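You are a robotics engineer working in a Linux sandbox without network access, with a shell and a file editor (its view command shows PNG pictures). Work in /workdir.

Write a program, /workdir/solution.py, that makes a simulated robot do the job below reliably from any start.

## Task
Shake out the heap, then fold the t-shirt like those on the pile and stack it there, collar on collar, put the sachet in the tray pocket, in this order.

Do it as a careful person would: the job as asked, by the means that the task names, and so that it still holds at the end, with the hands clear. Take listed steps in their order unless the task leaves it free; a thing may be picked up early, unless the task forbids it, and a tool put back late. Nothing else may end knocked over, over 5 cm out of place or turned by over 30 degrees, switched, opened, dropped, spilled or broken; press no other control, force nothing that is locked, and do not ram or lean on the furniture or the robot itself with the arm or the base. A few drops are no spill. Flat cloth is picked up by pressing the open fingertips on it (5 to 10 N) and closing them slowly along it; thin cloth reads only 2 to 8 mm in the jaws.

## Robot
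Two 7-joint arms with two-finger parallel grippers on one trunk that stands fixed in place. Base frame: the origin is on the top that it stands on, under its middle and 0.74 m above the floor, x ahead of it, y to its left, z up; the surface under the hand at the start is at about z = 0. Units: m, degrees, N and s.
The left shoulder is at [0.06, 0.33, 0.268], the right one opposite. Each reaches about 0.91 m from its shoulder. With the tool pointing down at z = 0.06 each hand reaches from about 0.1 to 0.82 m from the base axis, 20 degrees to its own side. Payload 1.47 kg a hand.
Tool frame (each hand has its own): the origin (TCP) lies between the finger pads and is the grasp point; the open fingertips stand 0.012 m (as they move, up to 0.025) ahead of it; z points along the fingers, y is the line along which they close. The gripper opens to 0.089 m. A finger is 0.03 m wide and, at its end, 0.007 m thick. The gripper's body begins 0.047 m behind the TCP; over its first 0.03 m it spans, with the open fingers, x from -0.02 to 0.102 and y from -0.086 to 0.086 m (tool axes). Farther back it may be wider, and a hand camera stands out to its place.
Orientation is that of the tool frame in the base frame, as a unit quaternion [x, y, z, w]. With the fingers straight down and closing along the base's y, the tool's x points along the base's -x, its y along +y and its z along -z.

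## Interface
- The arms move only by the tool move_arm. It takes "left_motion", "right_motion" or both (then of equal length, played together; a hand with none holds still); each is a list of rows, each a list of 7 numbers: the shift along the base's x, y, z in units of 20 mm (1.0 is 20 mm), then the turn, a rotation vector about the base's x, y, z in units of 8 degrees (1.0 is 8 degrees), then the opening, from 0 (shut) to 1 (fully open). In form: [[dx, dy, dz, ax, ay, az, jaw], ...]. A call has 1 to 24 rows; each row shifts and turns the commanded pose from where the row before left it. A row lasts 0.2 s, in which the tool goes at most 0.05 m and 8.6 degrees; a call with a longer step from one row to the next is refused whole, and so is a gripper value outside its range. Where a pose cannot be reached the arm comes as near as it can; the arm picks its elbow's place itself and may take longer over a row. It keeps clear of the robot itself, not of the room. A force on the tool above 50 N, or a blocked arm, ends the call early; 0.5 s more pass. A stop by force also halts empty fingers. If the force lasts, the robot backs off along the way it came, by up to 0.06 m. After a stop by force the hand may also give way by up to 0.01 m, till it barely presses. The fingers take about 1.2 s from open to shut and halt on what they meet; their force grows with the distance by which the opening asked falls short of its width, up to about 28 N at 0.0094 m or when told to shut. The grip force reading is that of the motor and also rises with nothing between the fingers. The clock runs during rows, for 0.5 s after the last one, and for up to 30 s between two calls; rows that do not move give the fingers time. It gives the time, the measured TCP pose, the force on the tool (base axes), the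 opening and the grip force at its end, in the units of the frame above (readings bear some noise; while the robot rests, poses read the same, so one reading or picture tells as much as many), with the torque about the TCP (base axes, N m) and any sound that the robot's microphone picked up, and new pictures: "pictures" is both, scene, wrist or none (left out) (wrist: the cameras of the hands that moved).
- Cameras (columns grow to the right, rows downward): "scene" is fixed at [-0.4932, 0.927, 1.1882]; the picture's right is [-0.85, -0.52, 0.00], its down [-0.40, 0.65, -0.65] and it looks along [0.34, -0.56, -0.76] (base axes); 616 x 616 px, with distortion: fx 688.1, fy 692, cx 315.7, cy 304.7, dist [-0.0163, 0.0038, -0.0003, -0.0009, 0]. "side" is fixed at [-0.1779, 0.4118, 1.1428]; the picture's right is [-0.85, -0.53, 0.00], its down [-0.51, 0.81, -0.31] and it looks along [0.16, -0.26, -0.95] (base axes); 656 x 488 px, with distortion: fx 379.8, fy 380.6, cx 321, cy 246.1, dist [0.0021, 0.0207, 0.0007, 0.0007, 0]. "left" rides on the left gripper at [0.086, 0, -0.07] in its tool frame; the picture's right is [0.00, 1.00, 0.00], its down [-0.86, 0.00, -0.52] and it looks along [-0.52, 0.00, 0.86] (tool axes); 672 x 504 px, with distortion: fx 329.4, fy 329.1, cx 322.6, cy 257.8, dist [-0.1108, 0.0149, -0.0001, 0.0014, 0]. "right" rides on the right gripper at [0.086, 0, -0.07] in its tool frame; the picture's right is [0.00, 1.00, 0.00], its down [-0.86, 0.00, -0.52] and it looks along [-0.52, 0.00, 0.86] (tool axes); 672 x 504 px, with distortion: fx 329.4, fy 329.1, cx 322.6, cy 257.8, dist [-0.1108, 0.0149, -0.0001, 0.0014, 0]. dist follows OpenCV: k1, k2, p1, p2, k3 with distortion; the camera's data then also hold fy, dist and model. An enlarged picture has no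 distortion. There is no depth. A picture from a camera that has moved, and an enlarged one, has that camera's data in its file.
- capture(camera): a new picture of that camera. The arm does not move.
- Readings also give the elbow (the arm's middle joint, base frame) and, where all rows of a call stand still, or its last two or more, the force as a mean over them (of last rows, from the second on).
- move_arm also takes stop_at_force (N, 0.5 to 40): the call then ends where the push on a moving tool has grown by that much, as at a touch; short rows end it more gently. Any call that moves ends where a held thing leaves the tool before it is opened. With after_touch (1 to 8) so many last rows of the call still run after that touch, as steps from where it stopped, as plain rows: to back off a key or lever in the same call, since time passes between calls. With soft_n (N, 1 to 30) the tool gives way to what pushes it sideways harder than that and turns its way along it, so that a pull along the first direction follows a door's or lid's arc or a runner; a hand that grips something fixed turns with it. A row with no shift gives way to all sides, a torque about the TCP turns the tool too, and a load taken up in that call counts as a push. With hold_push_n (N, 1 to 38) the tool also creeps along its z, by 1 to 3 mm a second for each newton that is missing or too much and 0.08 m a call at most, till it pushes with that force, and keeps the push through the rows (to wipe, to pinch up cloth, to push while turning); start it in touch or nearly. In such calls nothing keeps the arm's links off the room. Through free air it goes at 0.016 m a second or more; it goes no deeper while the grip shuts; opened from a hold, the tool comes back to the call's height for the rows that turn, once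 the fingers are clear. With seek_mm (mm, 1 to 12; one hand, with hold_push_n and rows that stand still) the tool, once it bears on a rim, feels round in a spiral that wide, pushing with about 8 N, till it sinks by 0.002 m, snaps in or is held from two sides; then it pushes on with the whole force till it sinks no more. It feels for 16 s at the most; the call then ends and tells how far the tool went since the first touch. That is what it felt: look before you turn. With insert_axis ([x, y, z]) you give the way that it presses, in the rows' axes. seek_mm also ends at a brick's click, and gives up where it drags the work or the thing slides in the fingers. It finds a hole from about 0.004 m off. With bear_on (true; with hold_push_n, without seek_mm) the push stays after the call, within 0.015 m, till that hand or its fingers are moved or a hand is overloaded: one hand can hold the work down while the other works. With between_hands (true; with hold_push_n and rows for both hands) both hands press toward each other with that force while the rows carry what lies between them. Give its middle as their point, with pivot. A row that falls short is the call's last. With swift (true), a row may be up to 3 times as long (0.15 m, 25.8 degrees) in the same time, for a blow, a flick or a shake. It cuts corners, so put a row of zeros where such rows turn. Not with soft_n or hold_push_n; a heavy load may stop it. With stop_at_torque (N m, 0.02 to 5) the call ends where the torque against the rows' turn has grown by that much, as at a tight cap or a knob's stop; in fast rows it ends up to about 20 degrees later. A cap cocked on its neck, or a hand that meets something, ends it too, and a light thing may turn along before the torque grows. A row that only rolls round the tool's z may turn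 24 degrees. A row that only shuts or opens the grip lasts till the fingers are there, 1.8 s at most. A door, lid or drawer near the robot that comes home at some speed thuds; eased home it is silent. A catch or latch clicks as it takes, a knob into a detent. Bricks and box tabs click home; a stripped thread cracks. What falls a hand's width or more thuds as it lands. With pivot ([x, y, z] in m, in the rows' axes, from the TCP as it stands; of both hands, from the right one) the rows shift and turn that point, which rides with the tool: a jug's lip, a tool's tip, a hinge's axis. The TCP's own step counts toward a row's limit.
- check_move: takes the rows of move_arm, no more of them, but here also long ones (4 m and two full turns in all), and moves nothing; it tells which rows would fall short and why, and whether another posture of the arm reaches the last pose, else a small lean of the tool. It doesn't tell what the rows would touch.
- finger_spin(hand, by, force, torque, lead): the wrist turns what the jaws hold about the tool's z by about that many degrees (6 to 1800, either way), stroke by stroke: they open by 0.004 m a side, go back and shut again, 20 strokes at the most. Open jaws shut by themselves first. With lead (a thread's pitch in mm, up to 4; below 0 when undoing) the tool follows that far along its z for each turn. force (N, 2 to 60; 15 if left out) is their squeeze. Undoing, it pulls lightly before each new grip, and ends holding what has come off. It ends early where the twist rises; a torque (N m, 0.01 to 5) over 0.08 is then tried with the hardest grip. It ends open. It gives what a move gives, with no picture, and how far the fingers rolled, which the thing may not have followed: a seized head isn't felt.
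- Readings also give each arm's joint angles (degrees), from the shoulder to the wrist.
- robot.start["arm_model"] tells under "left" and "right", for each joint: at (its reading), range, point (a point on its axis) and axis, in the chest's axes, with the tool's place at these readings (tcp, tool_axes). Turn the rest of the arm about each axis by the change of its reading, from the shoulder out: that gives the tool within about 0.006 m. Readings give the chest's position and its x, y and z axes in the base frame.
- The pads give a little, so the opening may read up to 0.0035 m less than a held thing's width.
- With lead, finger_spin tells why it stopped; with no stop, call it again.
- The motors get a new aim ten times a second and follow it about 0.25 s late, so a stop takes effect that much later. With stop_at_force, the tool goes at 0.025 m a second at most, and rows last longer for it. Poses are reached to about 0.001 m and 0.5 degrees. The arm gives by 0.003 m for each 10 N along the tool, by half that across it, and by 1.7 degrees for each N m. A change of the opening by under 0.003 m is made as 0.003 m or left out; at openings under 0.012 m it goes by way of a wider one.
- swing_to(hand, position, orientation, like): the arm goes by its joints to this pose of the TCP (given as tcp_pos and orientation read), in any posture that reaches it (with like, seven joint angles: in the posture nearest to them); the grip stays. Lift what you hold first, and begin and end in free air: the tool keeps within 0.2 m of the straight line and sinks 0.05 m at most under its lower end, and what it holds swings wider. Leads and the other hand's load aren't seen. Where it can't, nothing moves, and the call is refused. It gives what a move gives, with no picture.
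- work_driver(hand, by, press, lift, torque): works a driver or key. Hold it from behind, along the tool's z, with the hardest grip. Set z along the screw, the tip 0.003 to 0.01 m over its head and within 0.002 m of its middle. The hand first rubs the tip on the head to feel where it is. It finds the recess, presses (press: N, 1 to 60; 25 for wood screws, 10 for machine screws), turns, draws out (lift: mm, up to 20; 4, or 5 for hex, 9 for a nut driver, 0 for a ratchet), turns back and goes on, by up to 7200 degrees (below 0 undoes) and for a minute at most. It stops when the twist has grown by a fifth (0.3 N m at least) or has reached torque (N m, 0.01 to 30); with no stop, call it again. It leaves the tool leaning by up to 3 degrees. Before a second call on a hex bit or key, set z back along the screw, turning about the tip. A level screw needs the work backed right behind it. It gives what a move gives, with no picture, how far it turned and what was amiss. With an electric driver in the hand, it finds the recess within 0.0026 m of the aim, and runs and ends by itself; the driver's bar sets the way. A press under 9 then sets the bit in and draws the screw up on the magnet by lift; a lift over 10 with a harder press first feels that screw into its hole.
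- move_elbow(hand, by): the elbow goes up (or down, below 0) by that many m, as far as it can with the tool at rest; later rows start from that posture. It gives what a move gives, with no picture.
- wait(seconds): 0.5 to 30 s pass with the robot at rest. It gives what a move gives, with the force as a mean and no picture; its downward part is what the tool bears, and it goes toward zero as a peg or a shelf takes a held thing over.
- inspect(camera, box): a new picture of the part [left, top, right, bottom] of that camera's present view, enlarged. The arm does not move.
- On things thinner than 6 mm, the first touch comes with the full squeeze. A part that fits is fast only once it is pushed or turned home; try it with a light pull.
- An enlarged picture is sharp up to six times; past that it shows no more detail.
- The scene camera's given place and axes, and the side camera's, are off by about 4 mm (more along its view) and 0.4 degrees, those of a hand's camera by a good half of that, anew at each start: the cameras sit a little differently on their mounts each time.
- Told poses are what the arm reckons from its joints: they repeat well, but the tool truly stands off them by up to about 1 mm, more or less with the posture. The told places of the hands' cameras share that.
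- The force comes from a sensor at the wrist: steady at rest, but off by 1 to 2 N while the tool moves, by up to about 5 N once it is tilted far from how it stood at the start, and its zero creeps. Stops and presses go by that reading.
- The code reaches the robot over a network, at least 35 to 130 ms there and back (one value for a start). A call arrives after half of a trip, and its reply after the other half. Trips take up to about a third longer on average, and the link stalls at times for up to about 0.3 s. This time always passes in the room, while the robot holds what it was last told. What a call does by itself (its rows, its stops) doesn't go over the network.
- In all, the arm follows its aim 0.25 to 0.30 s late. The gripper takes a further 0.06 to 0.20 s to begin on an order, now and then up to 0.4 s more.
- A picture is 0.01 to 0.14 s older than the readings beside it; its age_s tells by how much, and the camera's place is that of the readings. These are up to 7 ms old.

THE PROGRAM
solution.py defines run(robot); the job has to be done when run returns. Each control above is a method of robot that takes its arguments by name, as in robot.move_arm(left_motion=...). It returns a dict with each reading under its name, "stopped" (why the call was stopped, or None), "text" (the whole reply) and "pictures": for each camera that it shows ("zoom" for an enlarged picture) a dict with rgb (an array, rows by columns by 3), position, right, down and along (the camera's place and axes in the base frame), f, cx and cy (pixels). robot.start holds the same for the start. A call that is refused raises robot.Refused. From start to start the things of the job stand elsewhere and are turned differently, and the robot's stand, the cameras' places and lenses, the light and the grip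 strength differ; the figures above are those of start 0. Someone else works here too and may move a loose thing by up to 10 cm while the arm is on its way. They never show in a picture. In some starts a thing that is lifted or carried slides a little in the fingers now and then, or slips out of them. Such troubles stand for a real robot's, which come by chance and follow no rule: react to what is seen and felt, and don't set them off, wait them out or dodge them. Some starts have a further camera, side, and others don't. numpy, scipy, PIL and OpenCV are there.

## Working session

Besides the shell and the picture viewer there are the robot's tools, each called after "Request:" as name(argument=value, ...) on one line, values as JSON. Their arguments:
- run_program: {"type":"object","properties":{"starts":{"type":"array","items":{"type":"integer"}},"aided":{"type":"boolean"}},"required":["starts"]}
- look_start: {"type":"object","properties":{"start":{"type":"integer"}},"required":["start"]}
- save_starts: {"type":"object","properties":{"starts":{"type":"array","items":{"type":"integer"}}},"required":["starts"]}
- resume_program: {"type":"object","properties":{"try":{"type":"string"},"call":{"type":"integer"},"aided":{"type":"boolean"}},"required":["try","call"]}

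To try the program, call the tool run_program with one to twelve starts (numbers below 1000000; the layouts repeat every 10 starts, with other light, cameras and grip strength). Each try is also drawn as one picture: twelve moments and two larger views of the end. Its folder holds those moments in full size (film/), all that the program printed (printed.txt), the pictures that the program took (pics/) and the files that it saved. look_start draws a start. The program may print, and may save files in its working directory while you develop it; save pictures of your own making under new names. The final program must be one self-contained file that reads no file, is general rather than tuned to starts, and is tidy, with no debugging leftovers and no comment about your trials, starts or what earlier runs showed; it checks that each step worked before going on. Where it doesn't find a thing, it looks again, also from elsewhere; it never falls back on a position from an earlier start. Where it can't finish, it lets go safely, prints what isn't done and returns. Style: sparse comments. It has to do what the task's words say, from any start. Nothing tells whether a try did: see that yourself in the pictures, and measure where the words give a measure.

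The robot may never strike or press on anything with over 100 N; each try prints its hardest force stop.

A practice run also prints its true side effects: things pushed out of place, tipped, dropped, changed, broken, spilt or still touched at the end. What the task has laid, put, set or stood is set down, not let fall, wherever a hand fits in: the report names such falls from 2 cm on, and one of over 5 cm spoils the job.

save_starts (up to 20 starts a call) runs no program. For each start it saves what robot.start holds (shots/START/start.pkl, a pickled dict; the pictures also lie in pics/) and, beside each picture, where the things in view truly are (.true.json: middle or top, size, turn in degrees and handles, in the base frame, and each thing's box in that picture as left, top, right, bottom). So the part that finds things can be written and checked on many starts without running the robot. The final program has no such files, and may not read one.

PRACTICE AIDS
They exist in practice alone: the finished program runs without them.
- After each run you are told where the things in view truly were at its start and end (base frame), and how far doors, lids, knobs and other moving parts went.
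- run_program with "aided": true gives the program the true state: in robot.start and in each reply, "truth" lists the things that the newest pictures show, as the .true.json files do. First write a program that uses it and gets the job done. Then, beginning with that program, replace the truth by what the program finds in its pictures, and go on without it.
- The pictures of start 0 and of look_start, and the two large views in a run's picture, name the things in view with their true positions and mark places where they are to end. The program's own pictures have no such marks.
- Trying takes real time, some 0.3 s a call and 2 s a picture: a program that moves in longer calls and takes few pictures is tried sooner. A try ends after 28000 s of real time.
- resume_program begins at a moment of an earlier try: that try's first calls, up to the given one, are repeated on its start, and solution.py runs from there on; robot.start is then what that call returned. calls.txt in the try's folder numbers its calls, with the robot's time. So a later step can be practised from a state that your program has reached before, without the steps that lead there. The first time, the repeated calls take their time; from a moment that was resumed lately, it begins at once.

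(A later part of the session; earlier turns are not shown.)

```bash
cd /workdir && ls && ls dev dev/parts && wc -l dev/parts/*.py && cat dev/parts/a_vision.py
```

```text
dev
pics
runs
shots
solution.py
start0
view
dev:
base.py
build.py
dm.py
exp.py
geo.py
kin.py
mk.sh
mont.py
or.py
parts
sh.py
t1.py
tow.py
tp.py
truth0.json
truth1.json
truth2.json
truth3.json
truth4.json
truth5.json
truth6.json
truth7.json
truth8.json
truth9.json

dev/parts:
a_vision.py
b_arms.py
c_job.py
dbg.py
  307 dev/parts/a_vision.py
  195 dev/parts/b_arms.py
  249 dev/parts/c_job.py
   37 dev/parts/dbg.py
  788 total
"""Shake out a t-shirt, fold it like those on the pile, stack it there, and put the sachet in the tray pocket."""
from itertools import combinations
from types import SimpleNamespace

import cv2
import numpy as np
from scipy import ndimage
from scipy.interpolate import CubicHermiteSpline
from scipy.spatial.transform import Rotation as Rot

SIDE = {'left': 1, 'right': -1}
OPEN = 0.089
TIP = 0.0245


class Failed(Exception):
    """A step did not work."""


def unit(degrees):
    return np.array([np.cos(np.radians(degrees)), np.sin(np.radians(degrees))])


def heading(vector):
    return float(np.degrees(np.arctan2(vector[1], vector[0])))


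def wrap(degrees, about=0.0, period=360.0):
    return about + (degrees - about + period / 2) % period - period / 2


class Frame:
    """Axes on the table: a runs along the heading, b to its left."""

    def __init__(self, origin, turn=0.0):
        self.origin, self.turn = np.array(origin, float), turn
        self.axes = np.array([unit(turn), unit(turn + 90)])

    def __call__(self, a, b=0.0):
        return self.origin + np.stack(np.broadcast_arrays(a, b), -1) @ self.axes

    def local(self, xy):
        return (np.asarray(xy) - self.origin) @ self.axes.T


# ---------------------------------------------------------------- pictures

def project(pic, points):
    d = points - np.array(pic['position'])
    depth = np.maximum(d @ pic['along'], 1e-3)
    x, y = d @ pic['right'] / depth, d @ pic['down'] / depth
    k1, k2, p1, p2, k3 = pic.get('dist', [0] * 5)
    r2 = np.minimum(x * x + y * y, 3)
    gain = 1 + k1 * r2 + k2 * r2 ** 2 + k3 * r2 ** 3
    u = x * gain + 2 * p1 * x * y + p2 * (r2 + 2 * x * x)
    v = y * gain + 2 * p2 * x * y + p1 * (r2 + 2 * y * y)
    return pic['f'] * u + pic['cx'], pic.get('fy', pic['f']) * v + pic['cy']


def unhidden(pic, u, v):
    """Which pixels of a hand's camera lie in the picture and clear of the fingers."""
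    rows, columns = pic['rgb'].shape[:2]
    x, y = abs(u - pic['cx']) / pic['f'], (v - pic['cy']) / pic['f']
    inside = (u > 1) & (u < columns - 2) & (v > 1) & (v < rows - 2)
    if pic.get('holding'):
        return inside & (y < -0.03)
    return inside & (y < 0.62) & ~((y > 0.14) & (x > 0.31) & (x < 0.4 + 1.05 * y))


def blue(r, g, b):
    return (g + b - 2 * r) / (g + b + 2 * r + 20)


def motif(r, g, b):
    return np.maximum(0.8 * g - np.maximum(r, b), np.minimum(0.24 * r - b, g - 0.5 * r)) / (g + 20)


def cloth(r, g, b):
    dark = np.minimum(blue(r, g, b) + 0.07, 0.6 - r / np.percentile(r, 70))
    plain = np.minimum(np.maximum(blue(r, g, b) - 0.08, dark), 0.05 - purple(r, g, b))
    return np.maximum(plain, motif(r, g, b))


def purple(r, g, b):
    return (np.minimum(r, b) - g) / (g + 20)


def pale(r, g, b):
    return (b - r) / (b + r + 20)


def bright(r, g, b):
    return np.log(r + g + b + 20)


class Plan:
    """Pictures laid onto a level plane at height z, on a grid in the given frame."""

    def __init__(self, pics, frame, a, b, z, step=0.001):
        self.frame, self.step = frame, step
        self.a, self.b = np.arange(*a, step), np.arange(*b, step)
        self.xy = frame(self.a[:, None], self.b[None, :])
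        points = np.dstack([self.xy, np.full(self.xy.shape[:2], z)])
        self.views = []
        for pic in pics:
            u, v = project(pic, points)
            image = cv2.GaussianBlur(np.asarray(pic['rgb'], np.float32), (0, 0), 0.7)
            rgb = cv2.remap(image, u.astype(np.float32), v.astype(np.float32), cv2.INTER_LINEAR)
            self.views.append((np.moveaxis(rgb, -1, 0), unhidden(pic, u, v)))
        self.seen = np.any([seen for _, seen in self.views], axis=0)

    def layers(self, colour):
        return [np.where(seen, colour(*rgb), np.nan) for rgb, seen in self.views]

    def score(self, colour):
        """The least over the views, so that what stands above the plane is not smeared."""
        return np.fmin.reduce(self.layers(colour))

    def area(self, mask):
        return mask.sum() * self.step ** 2

    def blob(self, mask, core, least):
        """The patch of the mask that holds most of the core, without holes."""
        labels, count = ndimage.label(ndimage.binary_opening(mask, iterations=2))
        sizes = ndimage.sum(core, labels, range(1, count + 1)) * self.step ** 2
        if count == 0 or sizes.max() < least:
            return None
        patch = ndimage.binary_closing(labels == 1 + sizes.argmax(), iterations=3)
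        return ndimage.binary_fill_holes(patch)

    def garment(self, where=True):
        mask = (self.score(cloth) > 0) & where
        mask = ndimage.binary_closing(mask, iterations=3)
        return self.blob(mask, self.score(blue) > 0.15, 0.006)

    def at(self, mask, xy):
        index = (self.frame.local(xy) - [self.a[0], self.b[0]]) / self.step
        return ndimage.map_coordinates(mask.astype(np.float32), np.moveaxis(index, -1, 0), order=1)

    def opened(self, mask, radius):
        core = ndimage.distance_transform_edt(mask) * self.step > radius
        return ndimage.distance_transform_edt(~core) * self.step <= radius if core.any() else core


def limits(points, axis, step=0.004):
    """Per slice along the axis: its place, and the least and greatest of the other coordinate."""
    slices = np.floor(points[:, axis] / step).astype(int)
    index = np.unique(slices)
    other = points[:, 1 - axis]
    low, high = (np.array(f(other, slices - index[0] + 1, index - index[0] + 1)) for f in (ndimage.minimum, ndimage.maximum))
    return (index + 0.5) * step, low, high


def square_up(points, turn, first, last):
    """The frame on the middle line of a shape whose sides run along the turn, judged between two shares of its length."""
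    frame = Frame(points.mean(0), turn)
    for _ in range(3):
        a, low, high = limits(frame.local(points), 0)
        use = slice(int(first * len(a)), int(last * len(a)))
        slope, offset = np.polyfit(a[use], (low + high)[use] / 2, 1)
        frame = Frame(frame(0, offset), frame.turn + np.degrees(np.arctan(slope)))
    return frame


def box_turn(points, near):
    turn = cv2.minAreaRect((points * 1000).astype(np.float32))[2]
    return wrap(turn, near, 90)


def level(pics, frame, half, heights):
    """The height at which two views of a patch agree best."""
    def match(z):
        plan = Plan(pics, frame, (-half[0], half[0]), (-half[1], half[1]), z, 0.002)
        first, second = (np.array([bright(*rgb), blue(*rgb) * 3]) for rgb, _ in plan.views)
        first, second = (x - ndimage.gaussian_filter(x, (0, 4, 4)) for x in (first, second))
        both = plan.views[0][1] & plan.views[1][1]
        return (first * second)[:, both].sum() / np.sqrt((first[:, both] ** 2).sum() * (second[:, both] ** 2).sum() + 1e-9)
    return float(max(heights, key=match))


def find_wall(pics):
    plan = Plan(pics, Frame((0, 0)), (0.55, 0.8), (-0.2, 0.3), 0, 0.002)
    profile = np.median(np.nan_to_num(plan.score(bright)), axis=1)
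    dip = np.minimum(profile[:-16], profile[16:]) - profile[8:-8]
    return plan.a[8 + dip.argmax()] if dip.max() > 0.12 else np.inf


def find_folded(pics, near, z, turn):
    """Middle, axis and size of the folded garment near a place; the axis is the one nearest to the turn."""
    plan = Plan(pics, Frame(near), (-0.26, 0.26), (-0.26, 0.26), z)
    mask = plan.garment()
    if mask is None:
        return None
    points = plan.xy[mask]
    frame = square_up(points, box_turn(points, turn), 0.15, 0.75)
    local = frame.local(points)
    a, low, high = limits(local, 0)
    b, back, front = limits(local, 1)
    sides = slice(int(0.15 * len(a)), int(0.75 * len(a)))
    width = np.median((high - low)[sides])
    rear, tips = np.median(back[abs(b) < 0.35 * width]), front.max()
    printed = frame.local(plan.xy[mask & (plan.score(motif) > 0)])
    return SimpleNamespace(
        frame=Frame(frame((rear + tips) / 2), frame.turn), width=width, length=tips - rear, z=z,
        fill=plan.area(mask) / (width * (tips - rear)),
        out=max(high.max() - width / 2, -low.min() - width / 2, rear - back.min()),
        motif=printed.mean(0) - [(rear + tips) / 2, 0] if len(printed) > 300 else None, plan=plan, mask=mask)


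def find_tabs(plan, mask):
    """The ends that stick out of a crumpled garment, each as a place to grip and its outward direction."""
    body = plan.opened(mask, min(0.055, 0.85 * plan.step * ndimage.distance_transform_edt(mask).max()))
    reach = ndimage.distance_transform_edt(~body) * plan.step
    labels, count = ndimage.label(mask & (reach > 0.004))
    tabs = []
    for k in range(1, count + 1):
        part = labels == k
        if plan.area(part) < 0.00025:
            continue
        part &= reach > reach[part].max() - 0.03
        middle = plan.xy[part].mean(0)
        out = heading(middle - plan.xy[mask & (np.linalg.norm(plan.xy - middle, axis=2) < 0.08)].mean(0))
        frame = Frame(middle, out)
        tip = np.percentile(frame.local(plan.xy[part])[:, 0], 90)
        tabs.append(SimpleNamespace(at=frame(tip - 0.013), out=out, size=plan.area(part)))
    return tabs


def find_corners(plan, mask):
    outline = max(cv2.findContours(mask.astype(np.uint8), cv2.RETR_EXTERNAL, cv2.CHAIN_APPROX_NONE)[0], key=len)[:, 0]
    radius = int(0.03 / plan.step)
    disc = cv2.getStructuringElement(cv2.MORPH_ELLIPSE, (2 * radius + 1,) * 2).astype(np.float32)
    cover = cv2.filter2D(mask.astype(np.float32), -1, disc / disc.sum())[outline[:, 1], outline[:, 0]]
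    sharpest = (cover == ndimage.minimum_filter1d(cover, 2 * radius, mode='wrap')) & (cover < 0.41)
    return plan.xy[outline[sharpest, 1], outline[sharpest, 0]]


def find_hem(plan, mask, width):
    """A straight edge as wide as the body with square sides behind it: its frame (a points out of the cloth) and length."""
    best = None
    for p, q in combinations(find_corners(plan, mask), 2):
        span = np.linalg.norm(p - q)
        if not 0.85 * width < span < 1.12 * width:
            continue
        for turn in (90, -90):
            frame = Frame((p + q) / 2, heading(p - q) + turn)
            a, b = np.meshgrid(np.arange(-0.16, 0.04, 0.004), np.arange(-span / 2 - 0.04, span / 2 + 0.04, 0.004))
            filled = plan.at(mask, frame(a, b))
            depth = np.minimum(-a, span / 2 - abs(b))
            score = filled[(depth > 0) & (depth < 0.04)].mean() - filled[depth < 0].mean()
            if score > 0.6 and (best is None or score > best.score):
                best = SimpleNamespace(frame=frame, span=span, score=score)
    return best


def find_sachet(pic, z):
    """Middle, long axis and size of the sachet's top, taken to be at height z."""
    centre = np.array(pic['position']) + np.array(pic['along']) * (z - pic['position'][2]) / pic['along'][2]
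    reach = 0.9 * (pic['position'][2] - z)
    plan = Plan([pic], Frame(centre[:2]), (-reach, reach), (-reach, reach), z)
    score = plan.score(purple)
    mask = plan.blob(score > 0.02, score > 0.1, 0.0006)
    if mask is None:
        return None
    points = plan.xy[mask]
    frame = Frame(points.mean(0), box_turn(points, 0))
    low, high = np.percentile(frame.local(points), [1, 99], axis=0)
    size = high - low
    whole = plan.seen[ndimage.binary_dilation(mask, iterations=4)].all()
    return SimpleNamespace(at=frame(*(low + high) / 2), turn=frame.turn + 90 * (size[1] > size[0]), z=z,
                           length=size.max(), width=size.min(), whole=whole, plan=plan, mask=mask)


def find_pocket(pic, pile, z):
    """The frame of the walled pocket behind the pile; b runs along it."""
    frame = pile.frame
    for _ in range(2):
        plan = Plan([pic], frame, (-pile.length / 2 - 0.16, -pile.length / 2 + 0.03), (-0.2, 0.2), z)
        score = plan.score(pale)
        wood, tray = np.nanpercentile(score[score < 0], [15, 90])
        score = np.where(plan.score(cloth) > 0, np.nan, score)
        mask = plan.blob(score > (wood + tray) / 2, score > tray - 0.02, 0.001)
        if mask is None:
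            return None
        local = frame.local(plan.xy[mask])
        b, back, front = limits(local, 1)
        middle = slice(len(b) // 6, -len(b) // 6)
        slope, rear = np.polyfit(b[middle], back[middle], 1)
        a, low, high = limits(local, 0)
        walls = (a > rear + 0.01) & (a < rear + 0.06)
        if not walls.any():
            return None
        side, length = np.median((low + high)[walls]) / 2, np.median((high - low)[walls])
        frame = Frame(frame(0, side), frame.turn - np.degrees(np.arctan(slope)))
    return SimpleNamespace(frame=Frame(frame(rear), frame.turn), length=length, plan=plan, mask=mask,
                           depth=np.median((front - back)[middle]))


def outline(plan, mask, frame):
    """The edges of a laid garment in a frame: side(a, sign) and end(b, sign), with its extent."""
    local = frame.local(plan.xy[mask])
    a, right, left = limits(local, 0)
    b, back, front = limits(local, 1)
    return SimpleNamespace(
        frame=frame, points=local, plan=plan, mask=mask, hem=np.median(front[abs(b) < 0.07]), neck=back[abs(b) < 0.08].min(),
        side=lambda at, sign: sign * np.interp(at, a, left if sign > 0 else right),
        end=lambda at, sign: np.interp(at, b, front if sign > 0 else back))
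```

```bash
cd /workdir && cat dev/parts/b_arms.py dev/parts/dbg.py dev/build.py
```

```text
# ---------------------------------------------------------------- arms

def tool(yaw, pitch=0.0, roll=0.0):
    """Fingers down, closing across the yaw, camera behind it; pitch and roll tip the fingers along and across the yaw."""
    return Rot.from_euler('ZYX', [yaw, -pitch, roll], degrees=True) * Rot.from_quat([0, 1, 0, 0])


class Chain:
    """Kinematics of one arm, used to choose its posture."""

    def __init__(self, start, hand):
        model, chest = start['arm_model'][hand], np.array(start['chest position'])
        self.rest, self.range, self.side = np.array(model['at']), np.array(model['range']), SIDE[hand]
        self.points, self.tcp = np.array(model['point']) + chest, np.array(model['tcp']) + chest
        self.axes = np.array(model['axis']) / np.linalg.norm(model['axis'], axis=1)[:, None]
        self.tool = Rot.from_matrix(np.array(model['tool_axes']).T).as_matrix()

    def forward(self, joints):
        turn, shift, points, axes = np.eye(3), np.zeros(3), [], []
        steps = Rot.from_rotvec(self.axes * np.radians(joints - self.rest)[:, None]).as_matrix()
        for point, axis, step in zip(self.points, self.axes, steps):
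            points.append(turn @ point + shift)
            axes.append(turn @ axis)
            shift, turn = shift + turn @ (point - step @ point), turn @ step
        return turn @ self.tcp + shift, turn @ self.tool, np.array(points), np.array(axes)

    def solve(self, position, orientation, swivel=0.0):
        """Elbow-up joint angles for a pose, and by how much they miss it."""
        goal, found = orientation.as_matrix(), []
        bearing = -self.side * heading(position - 0.2 * goal[:, 2] - self.points[0])
        for roll in (0, -120, 120):
            joints = np.array([bearing, -10, 0, 110, 0, 70, roll])
            for _ in range(60):
                tcp, turn, points, axes = self.forward(joints)
                error = np.r_[position - tcp, 0.3 * Rot.from_matrix(goal @ turn.T).as_rotvec(),
                              0.01 * np.radians(swivel - joints[2])]
                jacobian = np.vstack([np.cross(axes, tcp - points).T, 0.3 * axes.T, 0.01 * np.eye(7)[2]])
                step = np.degrees(np.linalg.solve(jacobian.T @ jacobian + 1e-5 * np.eye(7), jacobian.T @ error))
                step *= min(1, 20 / (abs(step).max() + 1e-9))
                joints = np.clip(joints + step, self.range[:, 0] + 2, self.range[:, 1] - 2)
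                if abs(step).max() < 0.02:
                    break
            found.append((joints, np.linalg.norm(error[:6])))
        return min(found, key=lambda f: f[1] + 2e-6 * abs(f[0][[4, 6]]).sum())


class Arms:
    def __init__(self, robot):
        self.robot, self.now = robot, robot.start
        start = robot.start
        if 'arm_model' not in start: start = pickle.load(open('/workdir/shots/4/start.pkl', 'rb'))  #dbg
        self.chains = {hand: Chain(start, hand) for hand in SIDE}
        self.jaw = {hand: self.width(hand) for hand in SIDE}

    def call(self, name, **arguments):
        t0 = time.time()  #dbg
        reply = getattr(self.robot, name)(**arguments)
        trace(name, arguments, reply, time.time() - t0)  #dbg
        if 'left_tcp_pos' in reply:
            self.now = reply
        return reply

    def position(self, hand):
        return np.array(self.now[hand + '_tcp_pos'])

    def orientation(self, hand):
        return Rot.from_quat(self.now[hand + '_orientation'])

    def width(self, hand):
        return self.now[hand + '_gripper_width']

    def holds(self, hand):
        return self.width(hand) > self.jaw[hand] + 0.001

    def check_hold(self, hands):
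        for hand in hands:
            if not self.holds(hand):
                raise Failed(f'the {hand} hand holds nothing')

    def play(self, rows, **options):
        """Rows of (shift in m, turn in degrees, opening in m) for each hand; gives why they were stopped, if so."""
        for first in range(0, len(next(iter(rows.values()))), 24):
            motion = {hand + '_motion': (np.array(r[first:first + 24]) / [0.02, 0.02, 0.02, 8, 8, 8, OPEN]).clip(
                [-99] * 6 + [0], [99] * 6 + [1]).tolist() for hand, r in rows.items()}
            stopped = self.call('move_arm', **motion, pictures='none', **options)['stopped']
            for hand in rows:
                self.jaw[hand] = motion[hand + '_motion'][-1][6] * OPEN
            if stopped:
                return stopped
        return None

    def plan(self, paths, speed, turn):
        """Rows through each hand's way points (position, orientation, opening); what is None or left out stays."""
        here = {hand: (self.position(hand), self.orientation(hand), self.jaw[hand]) for hand in paths}
        rows = {hand: [] for hand in paths}
        for points in zip(*paths.values()):
            there = {hand: tuple(old if new is None else new for old, new in zip(here[hand], (*point, None, None)))
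                     for hand, point in zip(paths, points)}
            steps = {hand: np.r_[there[hand][0] - np.array(here[hand][0]),
                                 (there[hand][1] * here[hand][1].inv()).as_rotvec(degrees=True)] for hand in paths}
            seconds = max(max(np.linalg.norm(s[:3]) / speed, np.linalg.norm(s[3:]) / turn) for s in steps.values())
            count = max(1, int(np.ceil(seconds / 0.2)))
            for hand in paths:
                rows[hand] += [[*steps[hand] / count, jaw] for jaw in np.linspace(here[hand][2], there[hand][2], count + 1)[1:]]
            here = there
        return rows, {hand: here[hand][0] for hand in paths}

    def go(self, paths, speed=0.24, turn=42, **options):
        rows, ends = self.plan(paths, speed, turn)
        stopped = self.play(rows, **options)
        if stopped and 'stop_at_force' in options and 'force' in stopped:
            return True
        if stopped:
            raise Failed(stopped)
        if any(np.linalg.norm(self.position(hand) - ends[hand]) > 0.015 for hand in paths):
            raise Failed('a hand fell short of its place')
        return False

    def can_go(self, hand, path):
        rows = (np.array(self.plan({hand: path}, 2.0, 600)[0][hand]) / [0.02, 0.02, 0.02, 8, 8, 8, OPEN]).clip(
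            [-99] * 6 + [0], [99] * 6 + [1])
        return 'every row is in reach' in self.call('check_move', **{hand + '_motion': rows.tolist()})['text']

    def reaches(self, hand, position, orientation):
        return self.chains[hand].solve(np.array(position), orientation)[1] < 0.002

    def swing(self, hand, position, orientation, swivel=0.0):
        position = np.array(position, float)
        if np.linalg.norm(position - self.position(hand)) + (orientation * self.orientation(hand).inv()).magnitude() < 0.01:
            return
        joints = self.chains[hand].solve(position, orientation, swivel)[0]
        try:
            reply = self.call('swing_to', hand=hand, position=position.tolist(), orientation=orientation.as_quat().tolist(),
                              like=joints.tolist())
        except self.robot.Refused as refusal:
            log('refused', hand, position, refusal)  #dbg
            raise Failed(f'no way for the {hand} arm: {refusal}') from None
        if reply['stopped']:
            raise Failed(reply['stopped'])

    def swing_all(self, poses):
        try:
            for hand in poses:
                self.swing(hand, *poses[hand])
        except Failed:
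            for hand in reversed(poses):
                self.swing(hand, *poses[hand])

    @staticmethod
    def viewpoint(target, distance, yaw=180, tilt=0):
        """The pose in which the hand's camera looks at the target, tipped from straight down toward the yaw."""
        orientation = tool(yaw, tilt - 31.2)
        return np.array(target) - orientation.apply(np.array([-0.518, 0, 0.855]) * distance + [0.086, 0, -0.07]), orientation

    def picture(self, hand):
        return dict(self.call('capture', camera=hand)['pictures'][hand], holding=self.jaw[hand] < OPEN - 0.005)

    def look(self, hand, *view):
        self.swing(hand, *self.viewpoint(*view))
        return self.picture(hand)

    def rise(self, hands=tuple(SIDE), height=0.16):
        """Straight up, then open and back from the wall."""
        paths = {}
        for hand in hands:
            x, y, z = self.position(hand)
            paths[hand] = [([x, y, max(z, height - 0.05)],), ([min(x, 0.5), y, max(z, height)], None, OPEN)]
        self.go(paths)

    def pinch(self, grips, opening=0.045, keep=1.0, floor=0.0, swivel=None):
        """Picks up cloth with each hand at (place, direction into the cloth, yaw).

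        With keep at 1 the inner finger stays where it is and the outer one gathers the edge toward it.
        """
        turns = {hand: tool(yaw, 0, 3 * np.sin(np.radians(inward - yaw))) for hand, (_, inward, yaw) in grips.items()}
        self.swing_all({hand: ([min(at[0], 0.54), at[1], floor + 0.15], turns[hand], (swivel or {}).get(hand, 0))
                        for hand, (at, _, _) in grips.items()})
        self.go({hand: [([*at, floor + 0.085], turns[hand], opening), ([*at, floor + 0.031],)] for hand, (at, _, _) in grips.items()})
        rows = {}
        for hand, (_, inward, _) in grips.items():
            step = unit(inward) * max(keep * (opening - 0.004) / 12, 0.0002)
            rows[hand] = ([[0] * 6 + [opening]] * 2 + [[*step, 0, 0, 0, 0, jaw] for jaw in np.linspace(opening, 0, 7)[1:]]
                          + [[0] * 7])
        stopped = self.play(rows, hold_push_n=6)
        if stopped:
            raise Failed(stopped)
        self.check_hold(grips)

    def release(self, slides, opening=0.018, top=0.0):
        """Opens a little and draws the fingers out level, which smooths the gathered cloth."""
        self.go({hand: [(None, None, opening)] for hand in slides})
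        self.go({hand: [(self.position(hand) + slide,)] for hand, slide in slides.items()}, speed=0.08)
        self.rise(slides, top + 0.16)
import time, pickle, warnings
warnings.simplefilter('ignore')
np.set_printoptions(precision=3, suppress=True, linewidth=200)
COUNT = [0, 0]
def fmt(x):
    if isinstance(x, dict): return '{' + ', '.join(f'{k}: {fmt(v)}' for k, v in x.items() if k not in ('plan', 'mask', 'points', 'side', 'end')) + '}'
    if isinstance(x, (list, tuple)): return '[' + ', '.join(map(fmt, x)) + ']'
    if isinstance(x, (float, np.floating)): return f'{x:.3f}'
    if isinstance(x, Frame): return f'F({x.origin} {x.turn:.1f})'
    return str(x)
def log(*a, name='log.txt'):
    for n in {name, 'trace.txt'}:
        with open(n, 'a') as f: print(f'@{COUNT[0]}', *map(fmt, a), file=f)
def trace(name, k, r, dt):
    COUNT[0] += 1
    msg = f"{name} t={r.get('t')} real={dt:.1f}" + (f" STOP={r['stopped'][:110]}" if r.get('stopped') else '') + (r['text'][:150] if name == 'check_move' else '')
    for h in ('left', 'right'):
        if 'left_tcp_pos' in r and (h + '_motion' in k or k.get('hand') == h):
            msg += f"\n     {h[0]} {r[h+'_tcp_pos']} w={r[h+'_gripper_width']} g={r[h+'_grip_force']} F={r[h+'_ft_force']} q={[round(q) for q in r[h+'_joint angles']]}"
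    if r.get('sound'): msg += f" SOUND {r['sound']}"
    log(msg, name='trace.txt')
    if name == 'capture':
        for t in r.get('truth', []):
            if 'own_corners' in t: log('   TRUTH', {k: v for k, v in t.items() if k not in ('name', 'box')}, name='trace.txt')
def show(name, plan, mask=None, pts=(), lines=(), note=''):
    COUNT[1] += 1
    rgb = np.nanmean([np.where(s, r, np.nan) for r, s in plan.views], 0)
    im = np.ascontiguousarray(np.nan_to_num(np.moveaxis(rgb, 0, -1))[:, :, ::-1].clip(0, 255).astype(np.uint8))
    if mask is not None: cv2.drawContours(im, cv2.findContours(mask.astype(np.uint8), cv2.RETR_EXTERNAL, cv2.CHAIN_APPROX_NONE)[0], -1, (0, 255, 255), 1)
    px = lambda p: tuple(int(round(x)) for x in ((plan.frame.local(p) - [plan.a[0], plan.b[0]]) / plan.step)[::-1])
    for p in pts: cv2.circle(im, px(p), 4, (0, 0, 255), -1)
    for p, q in lines: cv2.line(im, px(p), px(q), (0, 255, 0), 1)
    if mask is not None and mask.any():
        i, j = np.nonzero(mask); m = 45
        im = im[max(i.min() - m, 0):i.max() + m, max(j.min() - m, 0):j.max() + m]
    cv2.imwrite(f'd{COUNT[1]:02d}_{name}.jpg', im[::-1, ::-1])
    log(f'd{COUNT[1]:02d}', name, note)
import sys,re
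P='/workdir/dev/parts/'
a,b,c,d=(open(P+f).read() for f in ('a_vision.py','b_arms.py','c_job.py','dbg.py'))
mode=sys.argv[1]
if mode=='final':
    s=''.join(l for l in (a+b+c).splitlines(True) if not l.rstrip().endswith('#dbg'))
else:
    s=a+'\n'+d+b+c
    if len(sys.argv)>2: s+='\n\n'+open(sys.argv[2]).read()
compile(s,'s','exec')
open('/workdir/solution.py','w').write(s); print(len(s.splitlines()),'lines')
```

```bash
cd /workdir && cat dev/parts/c_job.py; cat /tmp/x.py
```

```text
# ---------------------------------------------------------------- the job

MIDDLE = 0.03
OUTSIDE = {'left': 270, 'right': 90}


class Job:
    def __init__(self, robot):
        self.arms = Arms(robot)
        self.wall = self.pile = None

    def overview(self):
        self.arms.swing_all({hand: self.arms.viewpoint([0.34, MIDDLE + 0.13 * side, 0], 0.52) for hand, side in SIDE.items()})
        return [self.arms.picture(hand) for hand in SIDE]

    def see_shirt(self, z=0.004, pics=None):
        plan = Plan(pics or self.overview(), Frame((0, 0)), (0.09, 0.76), (-0.5, 0.56), z)
        mask = plan.garment((abs(self.pile.frame.local(plan.xy)) > 0.16).any(-1))
        if mask is None:
            raise Failed('the t-shirt is not in sight')
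        return plan, mask

    def see_pile(self, near):
        for _ in range(3):
            pics = [self.arms.look('left', [*near, 0.04], 0.38, 180, 8)]
            pile = find_folded(pics, near, 0.04, 0)
            if pile is None:
                return None
            near, off = pile.frame.origin, np.linalg.norm(pile.frame.origin - near)
            if off < 0.04:
                break
        pics.append(self.arms.look('left', [*near, 0.04], 0.36, 180, 35))
        z = level(pics, pile.frame, (0.09, 0.07), np.arange(0.01, 0.13, 0.002))
        pile = find_folded(pics[:1], near, z - 0.006, 0)
        show('pile', pile.plan, pile.mask, [pile.frame(0)], [(pile.frame(-0.1), pile.frame(0.1))], vars(pile))  #dbg
        pile.z = z + 0.006
        return pile if pile.fill > 0.85 else None

    def survey(self):
        self.wall = min(find_wall(self.overview()), 0.72)
        log('wall', self.wall)  #dbg
        for near in ((0.17, 0.55), (0.35, 0.65), (0.2, 0.75), (0.42, 0.42)):
            self.pile = self.see_pile(np.array(near))
            if self.pile:
                return
        raise Failed('no pile of folded shirts is in sight')

    # ------------------------------------------------------------ shaking out

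    def lift_and_lay(self, yaws, end, slide):
        """Hangs the shirt between the hands, shakes it, and lays it down away from the robot."""
        arms = self.arms

        def pair(x, z, span):
            return {hand: ([x, MIDDLE + side * span / 2, z], tool(yaws[hand])) for hand, side in SIDE.items()}

        def through(*places, **options):
            stopped = arms.go({hand: [pair(*place)[hand] for place in places] for hand in SIDE}, **options)
            arms.check_hold(SIDE)
            return stopped

        def stretch():
            through((0.26, 0.5, 0.62), speed=0.05, stop_at_force=3)
            return arms.position('left')[1] - arms.position('right')[1]

        self.raise_pair(yaws, 0.26, 0.5)
        span = stretch()
        through((0.26, 0.5, span - 0.04))
        stopped = arms.play({hand: [[0, 0, dz, 0, 0, 0, 0] for dz in (-0.09, 0.09) * 2] for hand in SIDE}, swift=True)
        if stopped:
            raise Failed(stopped)
        span = stretch() - 0.012
        log('span', span)  #dbg
        path = [(0.15, 0.47), (0.19, 0.41), (0.30, 0.29), (0.55, 0.055), (0.585, 0.036)]
        if getattr(self, 'lay', None): self.lay(self, span, end, yaws)  #dbg
        else:  #dbg
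            through(*[(x + end - 0.585, z, span) for x, z in path])
        arms.release({hand: slide(hand) for hand in SIDE}, 0.015)

    def raise_pair(self, yaws, x, z):
        """Lifts two gripped points at a steady distance and turns their line across the robot."""
        arms = self.arms
        left, right = arms.position('left')[:2], arms.position('right')[:2]
        span, turn = np.linalg.norm(left - right), wrap(heading(left - right), 90)
        paths = {hand: [] for hand in SIDE}
        for share, height in ((0.1, 0.1), (0.4, 0.22), (0.7, 0.3), (0.9, 0.37), (1, z)):
            middle = (1 - share) * (left + right) / 2 + share * np.array([x, MIDDLE])
            for hand, side in SIDE.items():
                start = wrap(heading(-arms.orientation(hand).apply([1, 0, 0])), yaws[hand] + turn - 90)
                at = middle + side * span / 2 * unit(turn + share * (90 - turn))
                paths[hand].append(([*at, height], tool(start + share * (yaws[hand] - start))))
        arms.go(paths)
        arms.check_hold(SIDE)

    def spread_by_ends(self, plan, mask):
        middle = plan.xy[mask].mean(0)
        hand = 'left' if middle[1] > MIDDLE else 'right'
        plan, mask = self.see_shirt(0.012, [self.arms.look(hand, [min(middle[0], 0.36), max(middle[1] - 0.03, -0.28), 0], 0.5)])
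        tabs = sorted(sorted(find_tabs(plan, mask), key=lambda tab: -tab.size)[:3], key=lambda tab: -tab.at[1])
        show('heap', plan, mask, [t.at for t in tabs], [(t.at - 0.0225 * unit(t.out), t.at + 0.0225 * unit(t.out)) for t in tabs], [vars(t) for t in tabs])  #dbg
        if len(tabs) < 2:
            raise Failed('the heap shows no two ends')
        ends = {'right': tabs[-1], 'left': tabs[0]}
        yaws = {'left': wrap(ends['left'].out + 90, 200, 180), 'right': wrap(ends['right'].out + 90, 180, 180)}
        if ends['right'].at[1] < -0.3:
            yaws['right'] = max(yaws['right'], 190)
        self.arms.pinch({hand: (tab.at, tab.out + 180, yaws[hand]) for hand, tab in ends.items()}, keep=0)
        self.lift_and_lay({'left': 180, 'right': 180}, self.wall - 0.145, lambda hand: [0, SIDE[hand] * 0.04, -0.004])

    def spread_by_hem(self, hem, face_up):
        turn = wrap(hem.frame.turn + 180 * face_up)
        if abs(turn) > 105:
            raise Failed('the shirt lies the wrong way round')
        flip = -1 if face_up else 1
        self.arms.pinch({hand: (hem.frame(-0.012, flip * side * (hem.span / 2 - 0.018)), hem.frame.turn + 180, OUTSIDE[hand] + turn)
                         for hand, side in SIDE.items()}, keep=0)
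        self.lift_and_lay(OUTSIDE, self.wall - 0.125, lambda hand: [0.042, 0, -0.004])

    def lies_flat(self, plan, mask, hem):
        """The shirt's outline, if it lies spread on its chest with the hem away from the robot."""
        if abs(wrap(hem.frame.turn)) > 12:
            return None
        flat = outline(plan, mask, square_up(plan.xy[mask], hem.frame.turn, 0.55, 0.95))
        body = flat.hem - np.arange(0.02, 0.24, 0.01)
        sides = np.array([flat.side(body, sign) for sign in (1, -1)])
        shoulders = [flat.end(sign * 0.12, -1) - flat.neck for sign in (1, -1)]
        sleeves = [flat.side(flat.hem - np.arange(0.25, 0.38, 0.01), sign).max() for sign in (1, -1)]
        log('flat', dict(turn=flat.frame.turn, mid=flat.frame(flat.hem), length=flat.hem - flat.neck, lo=sides.min(1), hi=sides.max(1), shoulders=shoulders, sleeves=sleeves, area=plan.area(mask)))  #dbg
        good = (flat.hem - flat.neck > 1.86 * self.pile.length and np.ptp(sides) < 0.025 and max(shoulders) < 0.065
                and flat.frame(flat.hem)[0] > 0.56 and abs(flat.frame.origin[1] - MIDDLE) < 0.06)
        return flat if good else None

    def shake_out(self):
        for attempt in range(8):
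            try:
                plan, mask = self.see_shirt()
                hem = find_hem(plan, mask, 1.75 * self.pile.width)
                face_up = plan.area(mask & (plan.score(motif) > 0)) > 0.0003
                show('spread', plan, mask, find_corners(plan, mask), [(hem.frame(0, -hem.span / 2), hem.frame(0, hem.span / 2))] if hem else [], [face_up, hem and vars(hem)])  #dbg
                flat = attempt and hem and not face_up and self.lies_flat(plan, mask, hem)
                if flat:
                    return flat
                if hem:
                    self.spread_by_hem(hem, face_up)
                else:
                    self.spread_by_ends(plan, mask)
            except Failed as failure:
                print('Shaking out again:', failure)
                log('FAILED', failure)  #dbg
                raise  #dbg
                self.let_go()
        raise Failed('the t-shirt could not be spread flat')

    # ------------------------------------------------------------ folding

    def fold_side(self, shirt, sign):
        """Turns one side and its sleeve over the back."""
        arms, frame, half = self.arms, shirt.frame, self.pile.width / 2 + 0.002
        far, near = ('left', 'right') if sign > 0 else ('right', 'left')
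        upper = shirt.points[shirt.points[:, 0] < shirt.hem - 0.24] * [1, sign]
        tip = np.percentile(upper[:, 1], 99.9)
        inner = {far: (shirt.hem - 0.025, shirt.side(shirt.hem - 0.025, sign) - 0.032),
                 near: (upper[upper[:, 1] > tip - 0.025, 0].mean(), tip - 0.036)}
        inward = frame.turn - sign * 90
        log('side', sign, inner)  #dbg
        arms.pinch({hand: (frame(a, sign * (v + 0.0225)), inward, frame.turn) for hand, (a, v) in inner.items()}, swivel={far: 30})
        paths = {}
        for hand, (a, v) in inner.items():
            start, end = sign * frame.local(arms.position(hand)[:2])[1], 2 * half + 0.01 - v
            paths[hand] = [([*frame(a, sign * (start + end + (start - end) * np.cos(t)) / 2),
                             0.028 + 0.75 * (v - half) * np.sin(t) + 0.017 * t / np.pi], tool(frame.turn))
                           for t in np.linspace(0, np.pi, 7)[1:]]
        arms.go(paths, speed=0.15)
        arms.check_hold(paths)
        arms.release({hand: [*0.045 * unit(inward), -0.005] for hand in paths})
        shirt = outline(*self.see_shirt(0.008), frame)
        edge = shirt.side(np.linspace(shirt.hem - 0.02, shirt.neck + 0.07, 8), sign)
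        show('side', shirt.plan, shirt.mask, [], [(frame(-0.25, sign * half), frame(0.25, sign * half))], edge - half)  #dbg
        if abs(edge - half).max() > 0.025:
            raise Failed('a side fold is not straight')
        return shirt

    def fold_across(self, strip):
        """Turns the collar half over the hem half."""
        arms = self.arms
        strip = outline(strip.plan, strip.mask, square_up(strip.points @ strip.frame.axes + strip.frame.origin, strip.frame.turn, 0.15, 0.95))
        frame, inner = strip.frame, strip.neck + 0.057
        offset = self.pile.width / 2 - 0.024
        log('across', frame.turn, frame(strip.hem), frame(strip.neck))  #dbg
        arms.pinch({hand: (frame(inner - 0.0275, side * offset), frame.turn, OUTSIDE[hand] + frame.turn) for hand, side in SIDE.items()}, 0.055)
        end = inner + 2 * self.pile.length - 0.11
        paths = {}
        for hand, side in SIDE.items():
            start = frame.local(arms.position(hand)[:2])[0]
            paths[hand] = [([*frame((start + end + (start - end) * np.cos(t)) / 2, side * offset), 0.028 + 0.12 * np.sin(t) + 0.035 * t / np.pi],
                            tool(OUTSIDE[hand] + frame.turn, 0, side * 10 * t / np.pi)) for t in np.linspace(0, np.pi, 9)[1:]]
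        arms.go(paths, speed=0.15)
        arms.check_hold(SIDE)
        arms.release({hand: [*0.05 * unit(frame.turn), -0.005] for hand in SIDE}, 0.022, 0.03)
        packet = find_folded(self.overview(), frame(strip.hem - 0.1), 0.015, frame.turn)
        show('packet', packet.plan, packet.mask, [packet.frame(0)], [(packet.frame(-0.1), packet.frame(0.1))], vars(packet))  #dbg
        return packet

    # ------------------------------------------------------------ stacking

    def stack(self, packet):
        arms, pile = self.arms, self.pile
        trail = 0.165
        grip = packet.frame(-packet.length / 2 + 0.0105)
        arms.swing('right', [0.33, -0.25, 0.25], tool(90))
        arms.pinch({'left': (grip, packet.frame.turn, packet.frame.turn + 270)}, keep=0.3, floor=0.002)
        start = arms.position('left')[:2] + trail * unit(packet.frame.turn)
        goal = pile.frame(min(0.37, self.wall - 0.16 - pile.frame.origin[0]))
        pull = 0.9 * np.linalg.norm(goal - start)
        axle = CubicHermiteSpline([0, 1], [start, goal], [-pull * unit(packet.frame.turn), -pull * unit(pile.frame.turn)])
        path = []
        for t in (1 - np.cos(np.linspace(0, np.pi, 25)[1:])) / 2:
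            way = wrap(heading(axle(t, 1)), 150)
            path.append(([*axle(t) + trail * unit(way), 0.045], tool(way + 90)))
        arms.go({'left': path}, speed=0.2)
        arms.check_hold(['left'])
        arms.swing('right', [0.40, 0.27, 0.30], tool(100, 20))
        show('tow', Plan([arms.picture('right')], pile.frame, (-0.15, 0.55), (-0.25, 0.25), 0.01), None, [], [(pile.frame(-0.1), pile.frame(0.5))], arms.position('left'))  #dbg
        front = pile.length / 2
        steps = [(front + 0.04, 0.065), (front - 0.01, 0.075), (-front + 0.055, 0.075), (-front + 0.025, 0.055), (-front + 0.02, 0.042)]
        arms.go({'left': [([*pile.frame(a), pile.z + z], tool(pile.frame.turn + 270)) for a, z in steps]}, speed=0.12)
        arms.check_hold(['left'])
        arms.go({'left': [(None, None, 0.027)]})
        arms.rise(['left'], pile.z + 0.16)
        arms.swing('right', [0.33, -0.25, 0.25], tool(90))
        top = self.see_pile(pile.frame.origin)
        log('stacked', top and (pile.frame.local(top.frame.origin), top.frame.turn - pile.frame.turn, top.z))  #dbg
        self.pile = top or pile

    # ------------------------------------------------------------ the sachet

    def let_go(self):
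        pass


def run(robot):
    job = Job(robot)
    job.survey()
    shirt = job.shake_out()
    for sign in (-1, 1):
        shirt = job.fold_side(shirt, sign)
    job.stack(job.fold_across(shirt))
def P(job, span, yaws, pts, **k):
    job.arms.go({h: [([p[0], MIDDLE + s * span / 2 + (p[2] if len(p) > 2 else 0), p[1]], tool(yaws[h])) for p in pts] for h, s in SIDE.items()}, **k)
def vB(job, span, end, yaws): P(job, span, yaws, [(0.15, 0.47), (0.155, 0.39), (0.32, 0.365), (end - 0.035, 0.07), (end, 0.036)])
def vD(job, span, end, yaws): P(job, span, yaws, [(0.15, 0.47), (0.17, 0.34), (0.38, 0.31), (end - 0.035, 0.08), (end, 0.036)])
def vC(job, span, end, yaws):
    P(job, span, yaws, [(0.15, 0.47)])
    P(job, span, yaws, [(0.27, 0.40), (0.39, 0.32), (0.48, 0.21), (end - 0.05, 0.08)], speed=0.745, swift=True)
    P(job, span, yaws, [(end, 0.036)])
def vE(job, span, end, yaws):
    P(job, span, yaws, [(0.15, 0.47), (0.16, 0.40), (0.21, 0.37, 0.06), (0.29, 0.34, -0.05), (0.34, 0.31, 0), (end - 0.035, 0.07), (end, 0.036)])
def vF(job, span, end, yaws):
    P(job, span, yaws, [(0.15, 0.47), (0.19, 0.41), (0.30, 0.29), (end - 0.09, 0.10)])
    rows = [[0, 0, 0.14], [0, 0, 0.11], [0.01, 0, -0.14], [0.02, 0, -0.13]]
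    job.arms.play({h: [r + [0] * 4 for r in rows] for h in SIDE}, swift=True)
    P(job, span, yaws, [(end, 0.036)])
def run(robot):
    job = Job(robot); a = job.arms
    a.go({'left': [(None, None, 0)]}); a.go({'left': [(None, None, OPEN)]})
    job.survey()
    k = int(robot.start['left_tcp_pos'][0] * 1e4 + job.pile.frame.origin[1] * 1e4)
    V = [vB, vC, vD, vE, vF]; last = None
    for n in range(6):
        plan, mask = job.see_shirt()
        hem = find_hem(plan, mask, 0.315)
        up = plan.area(mask & (plan.score(motif) > 0)) > 0.0003
        show('spread' + (last or ''), plan, mask)
        if last and hem:
            log('RES', last, n); job.lies_flat(plan, mask, hem)
        if n == 5: break
        if hem:
            job.lay = V[(k + n) % 5]; last = job.lay.__name__ + ('up' if up else '')
            try: job.spread_by_hem(hem, up)
            except Failed as e: log('FAIL', e); return
        else:
            job.lay = None; last = None; job.spread_by_ends(plan, mask)
```

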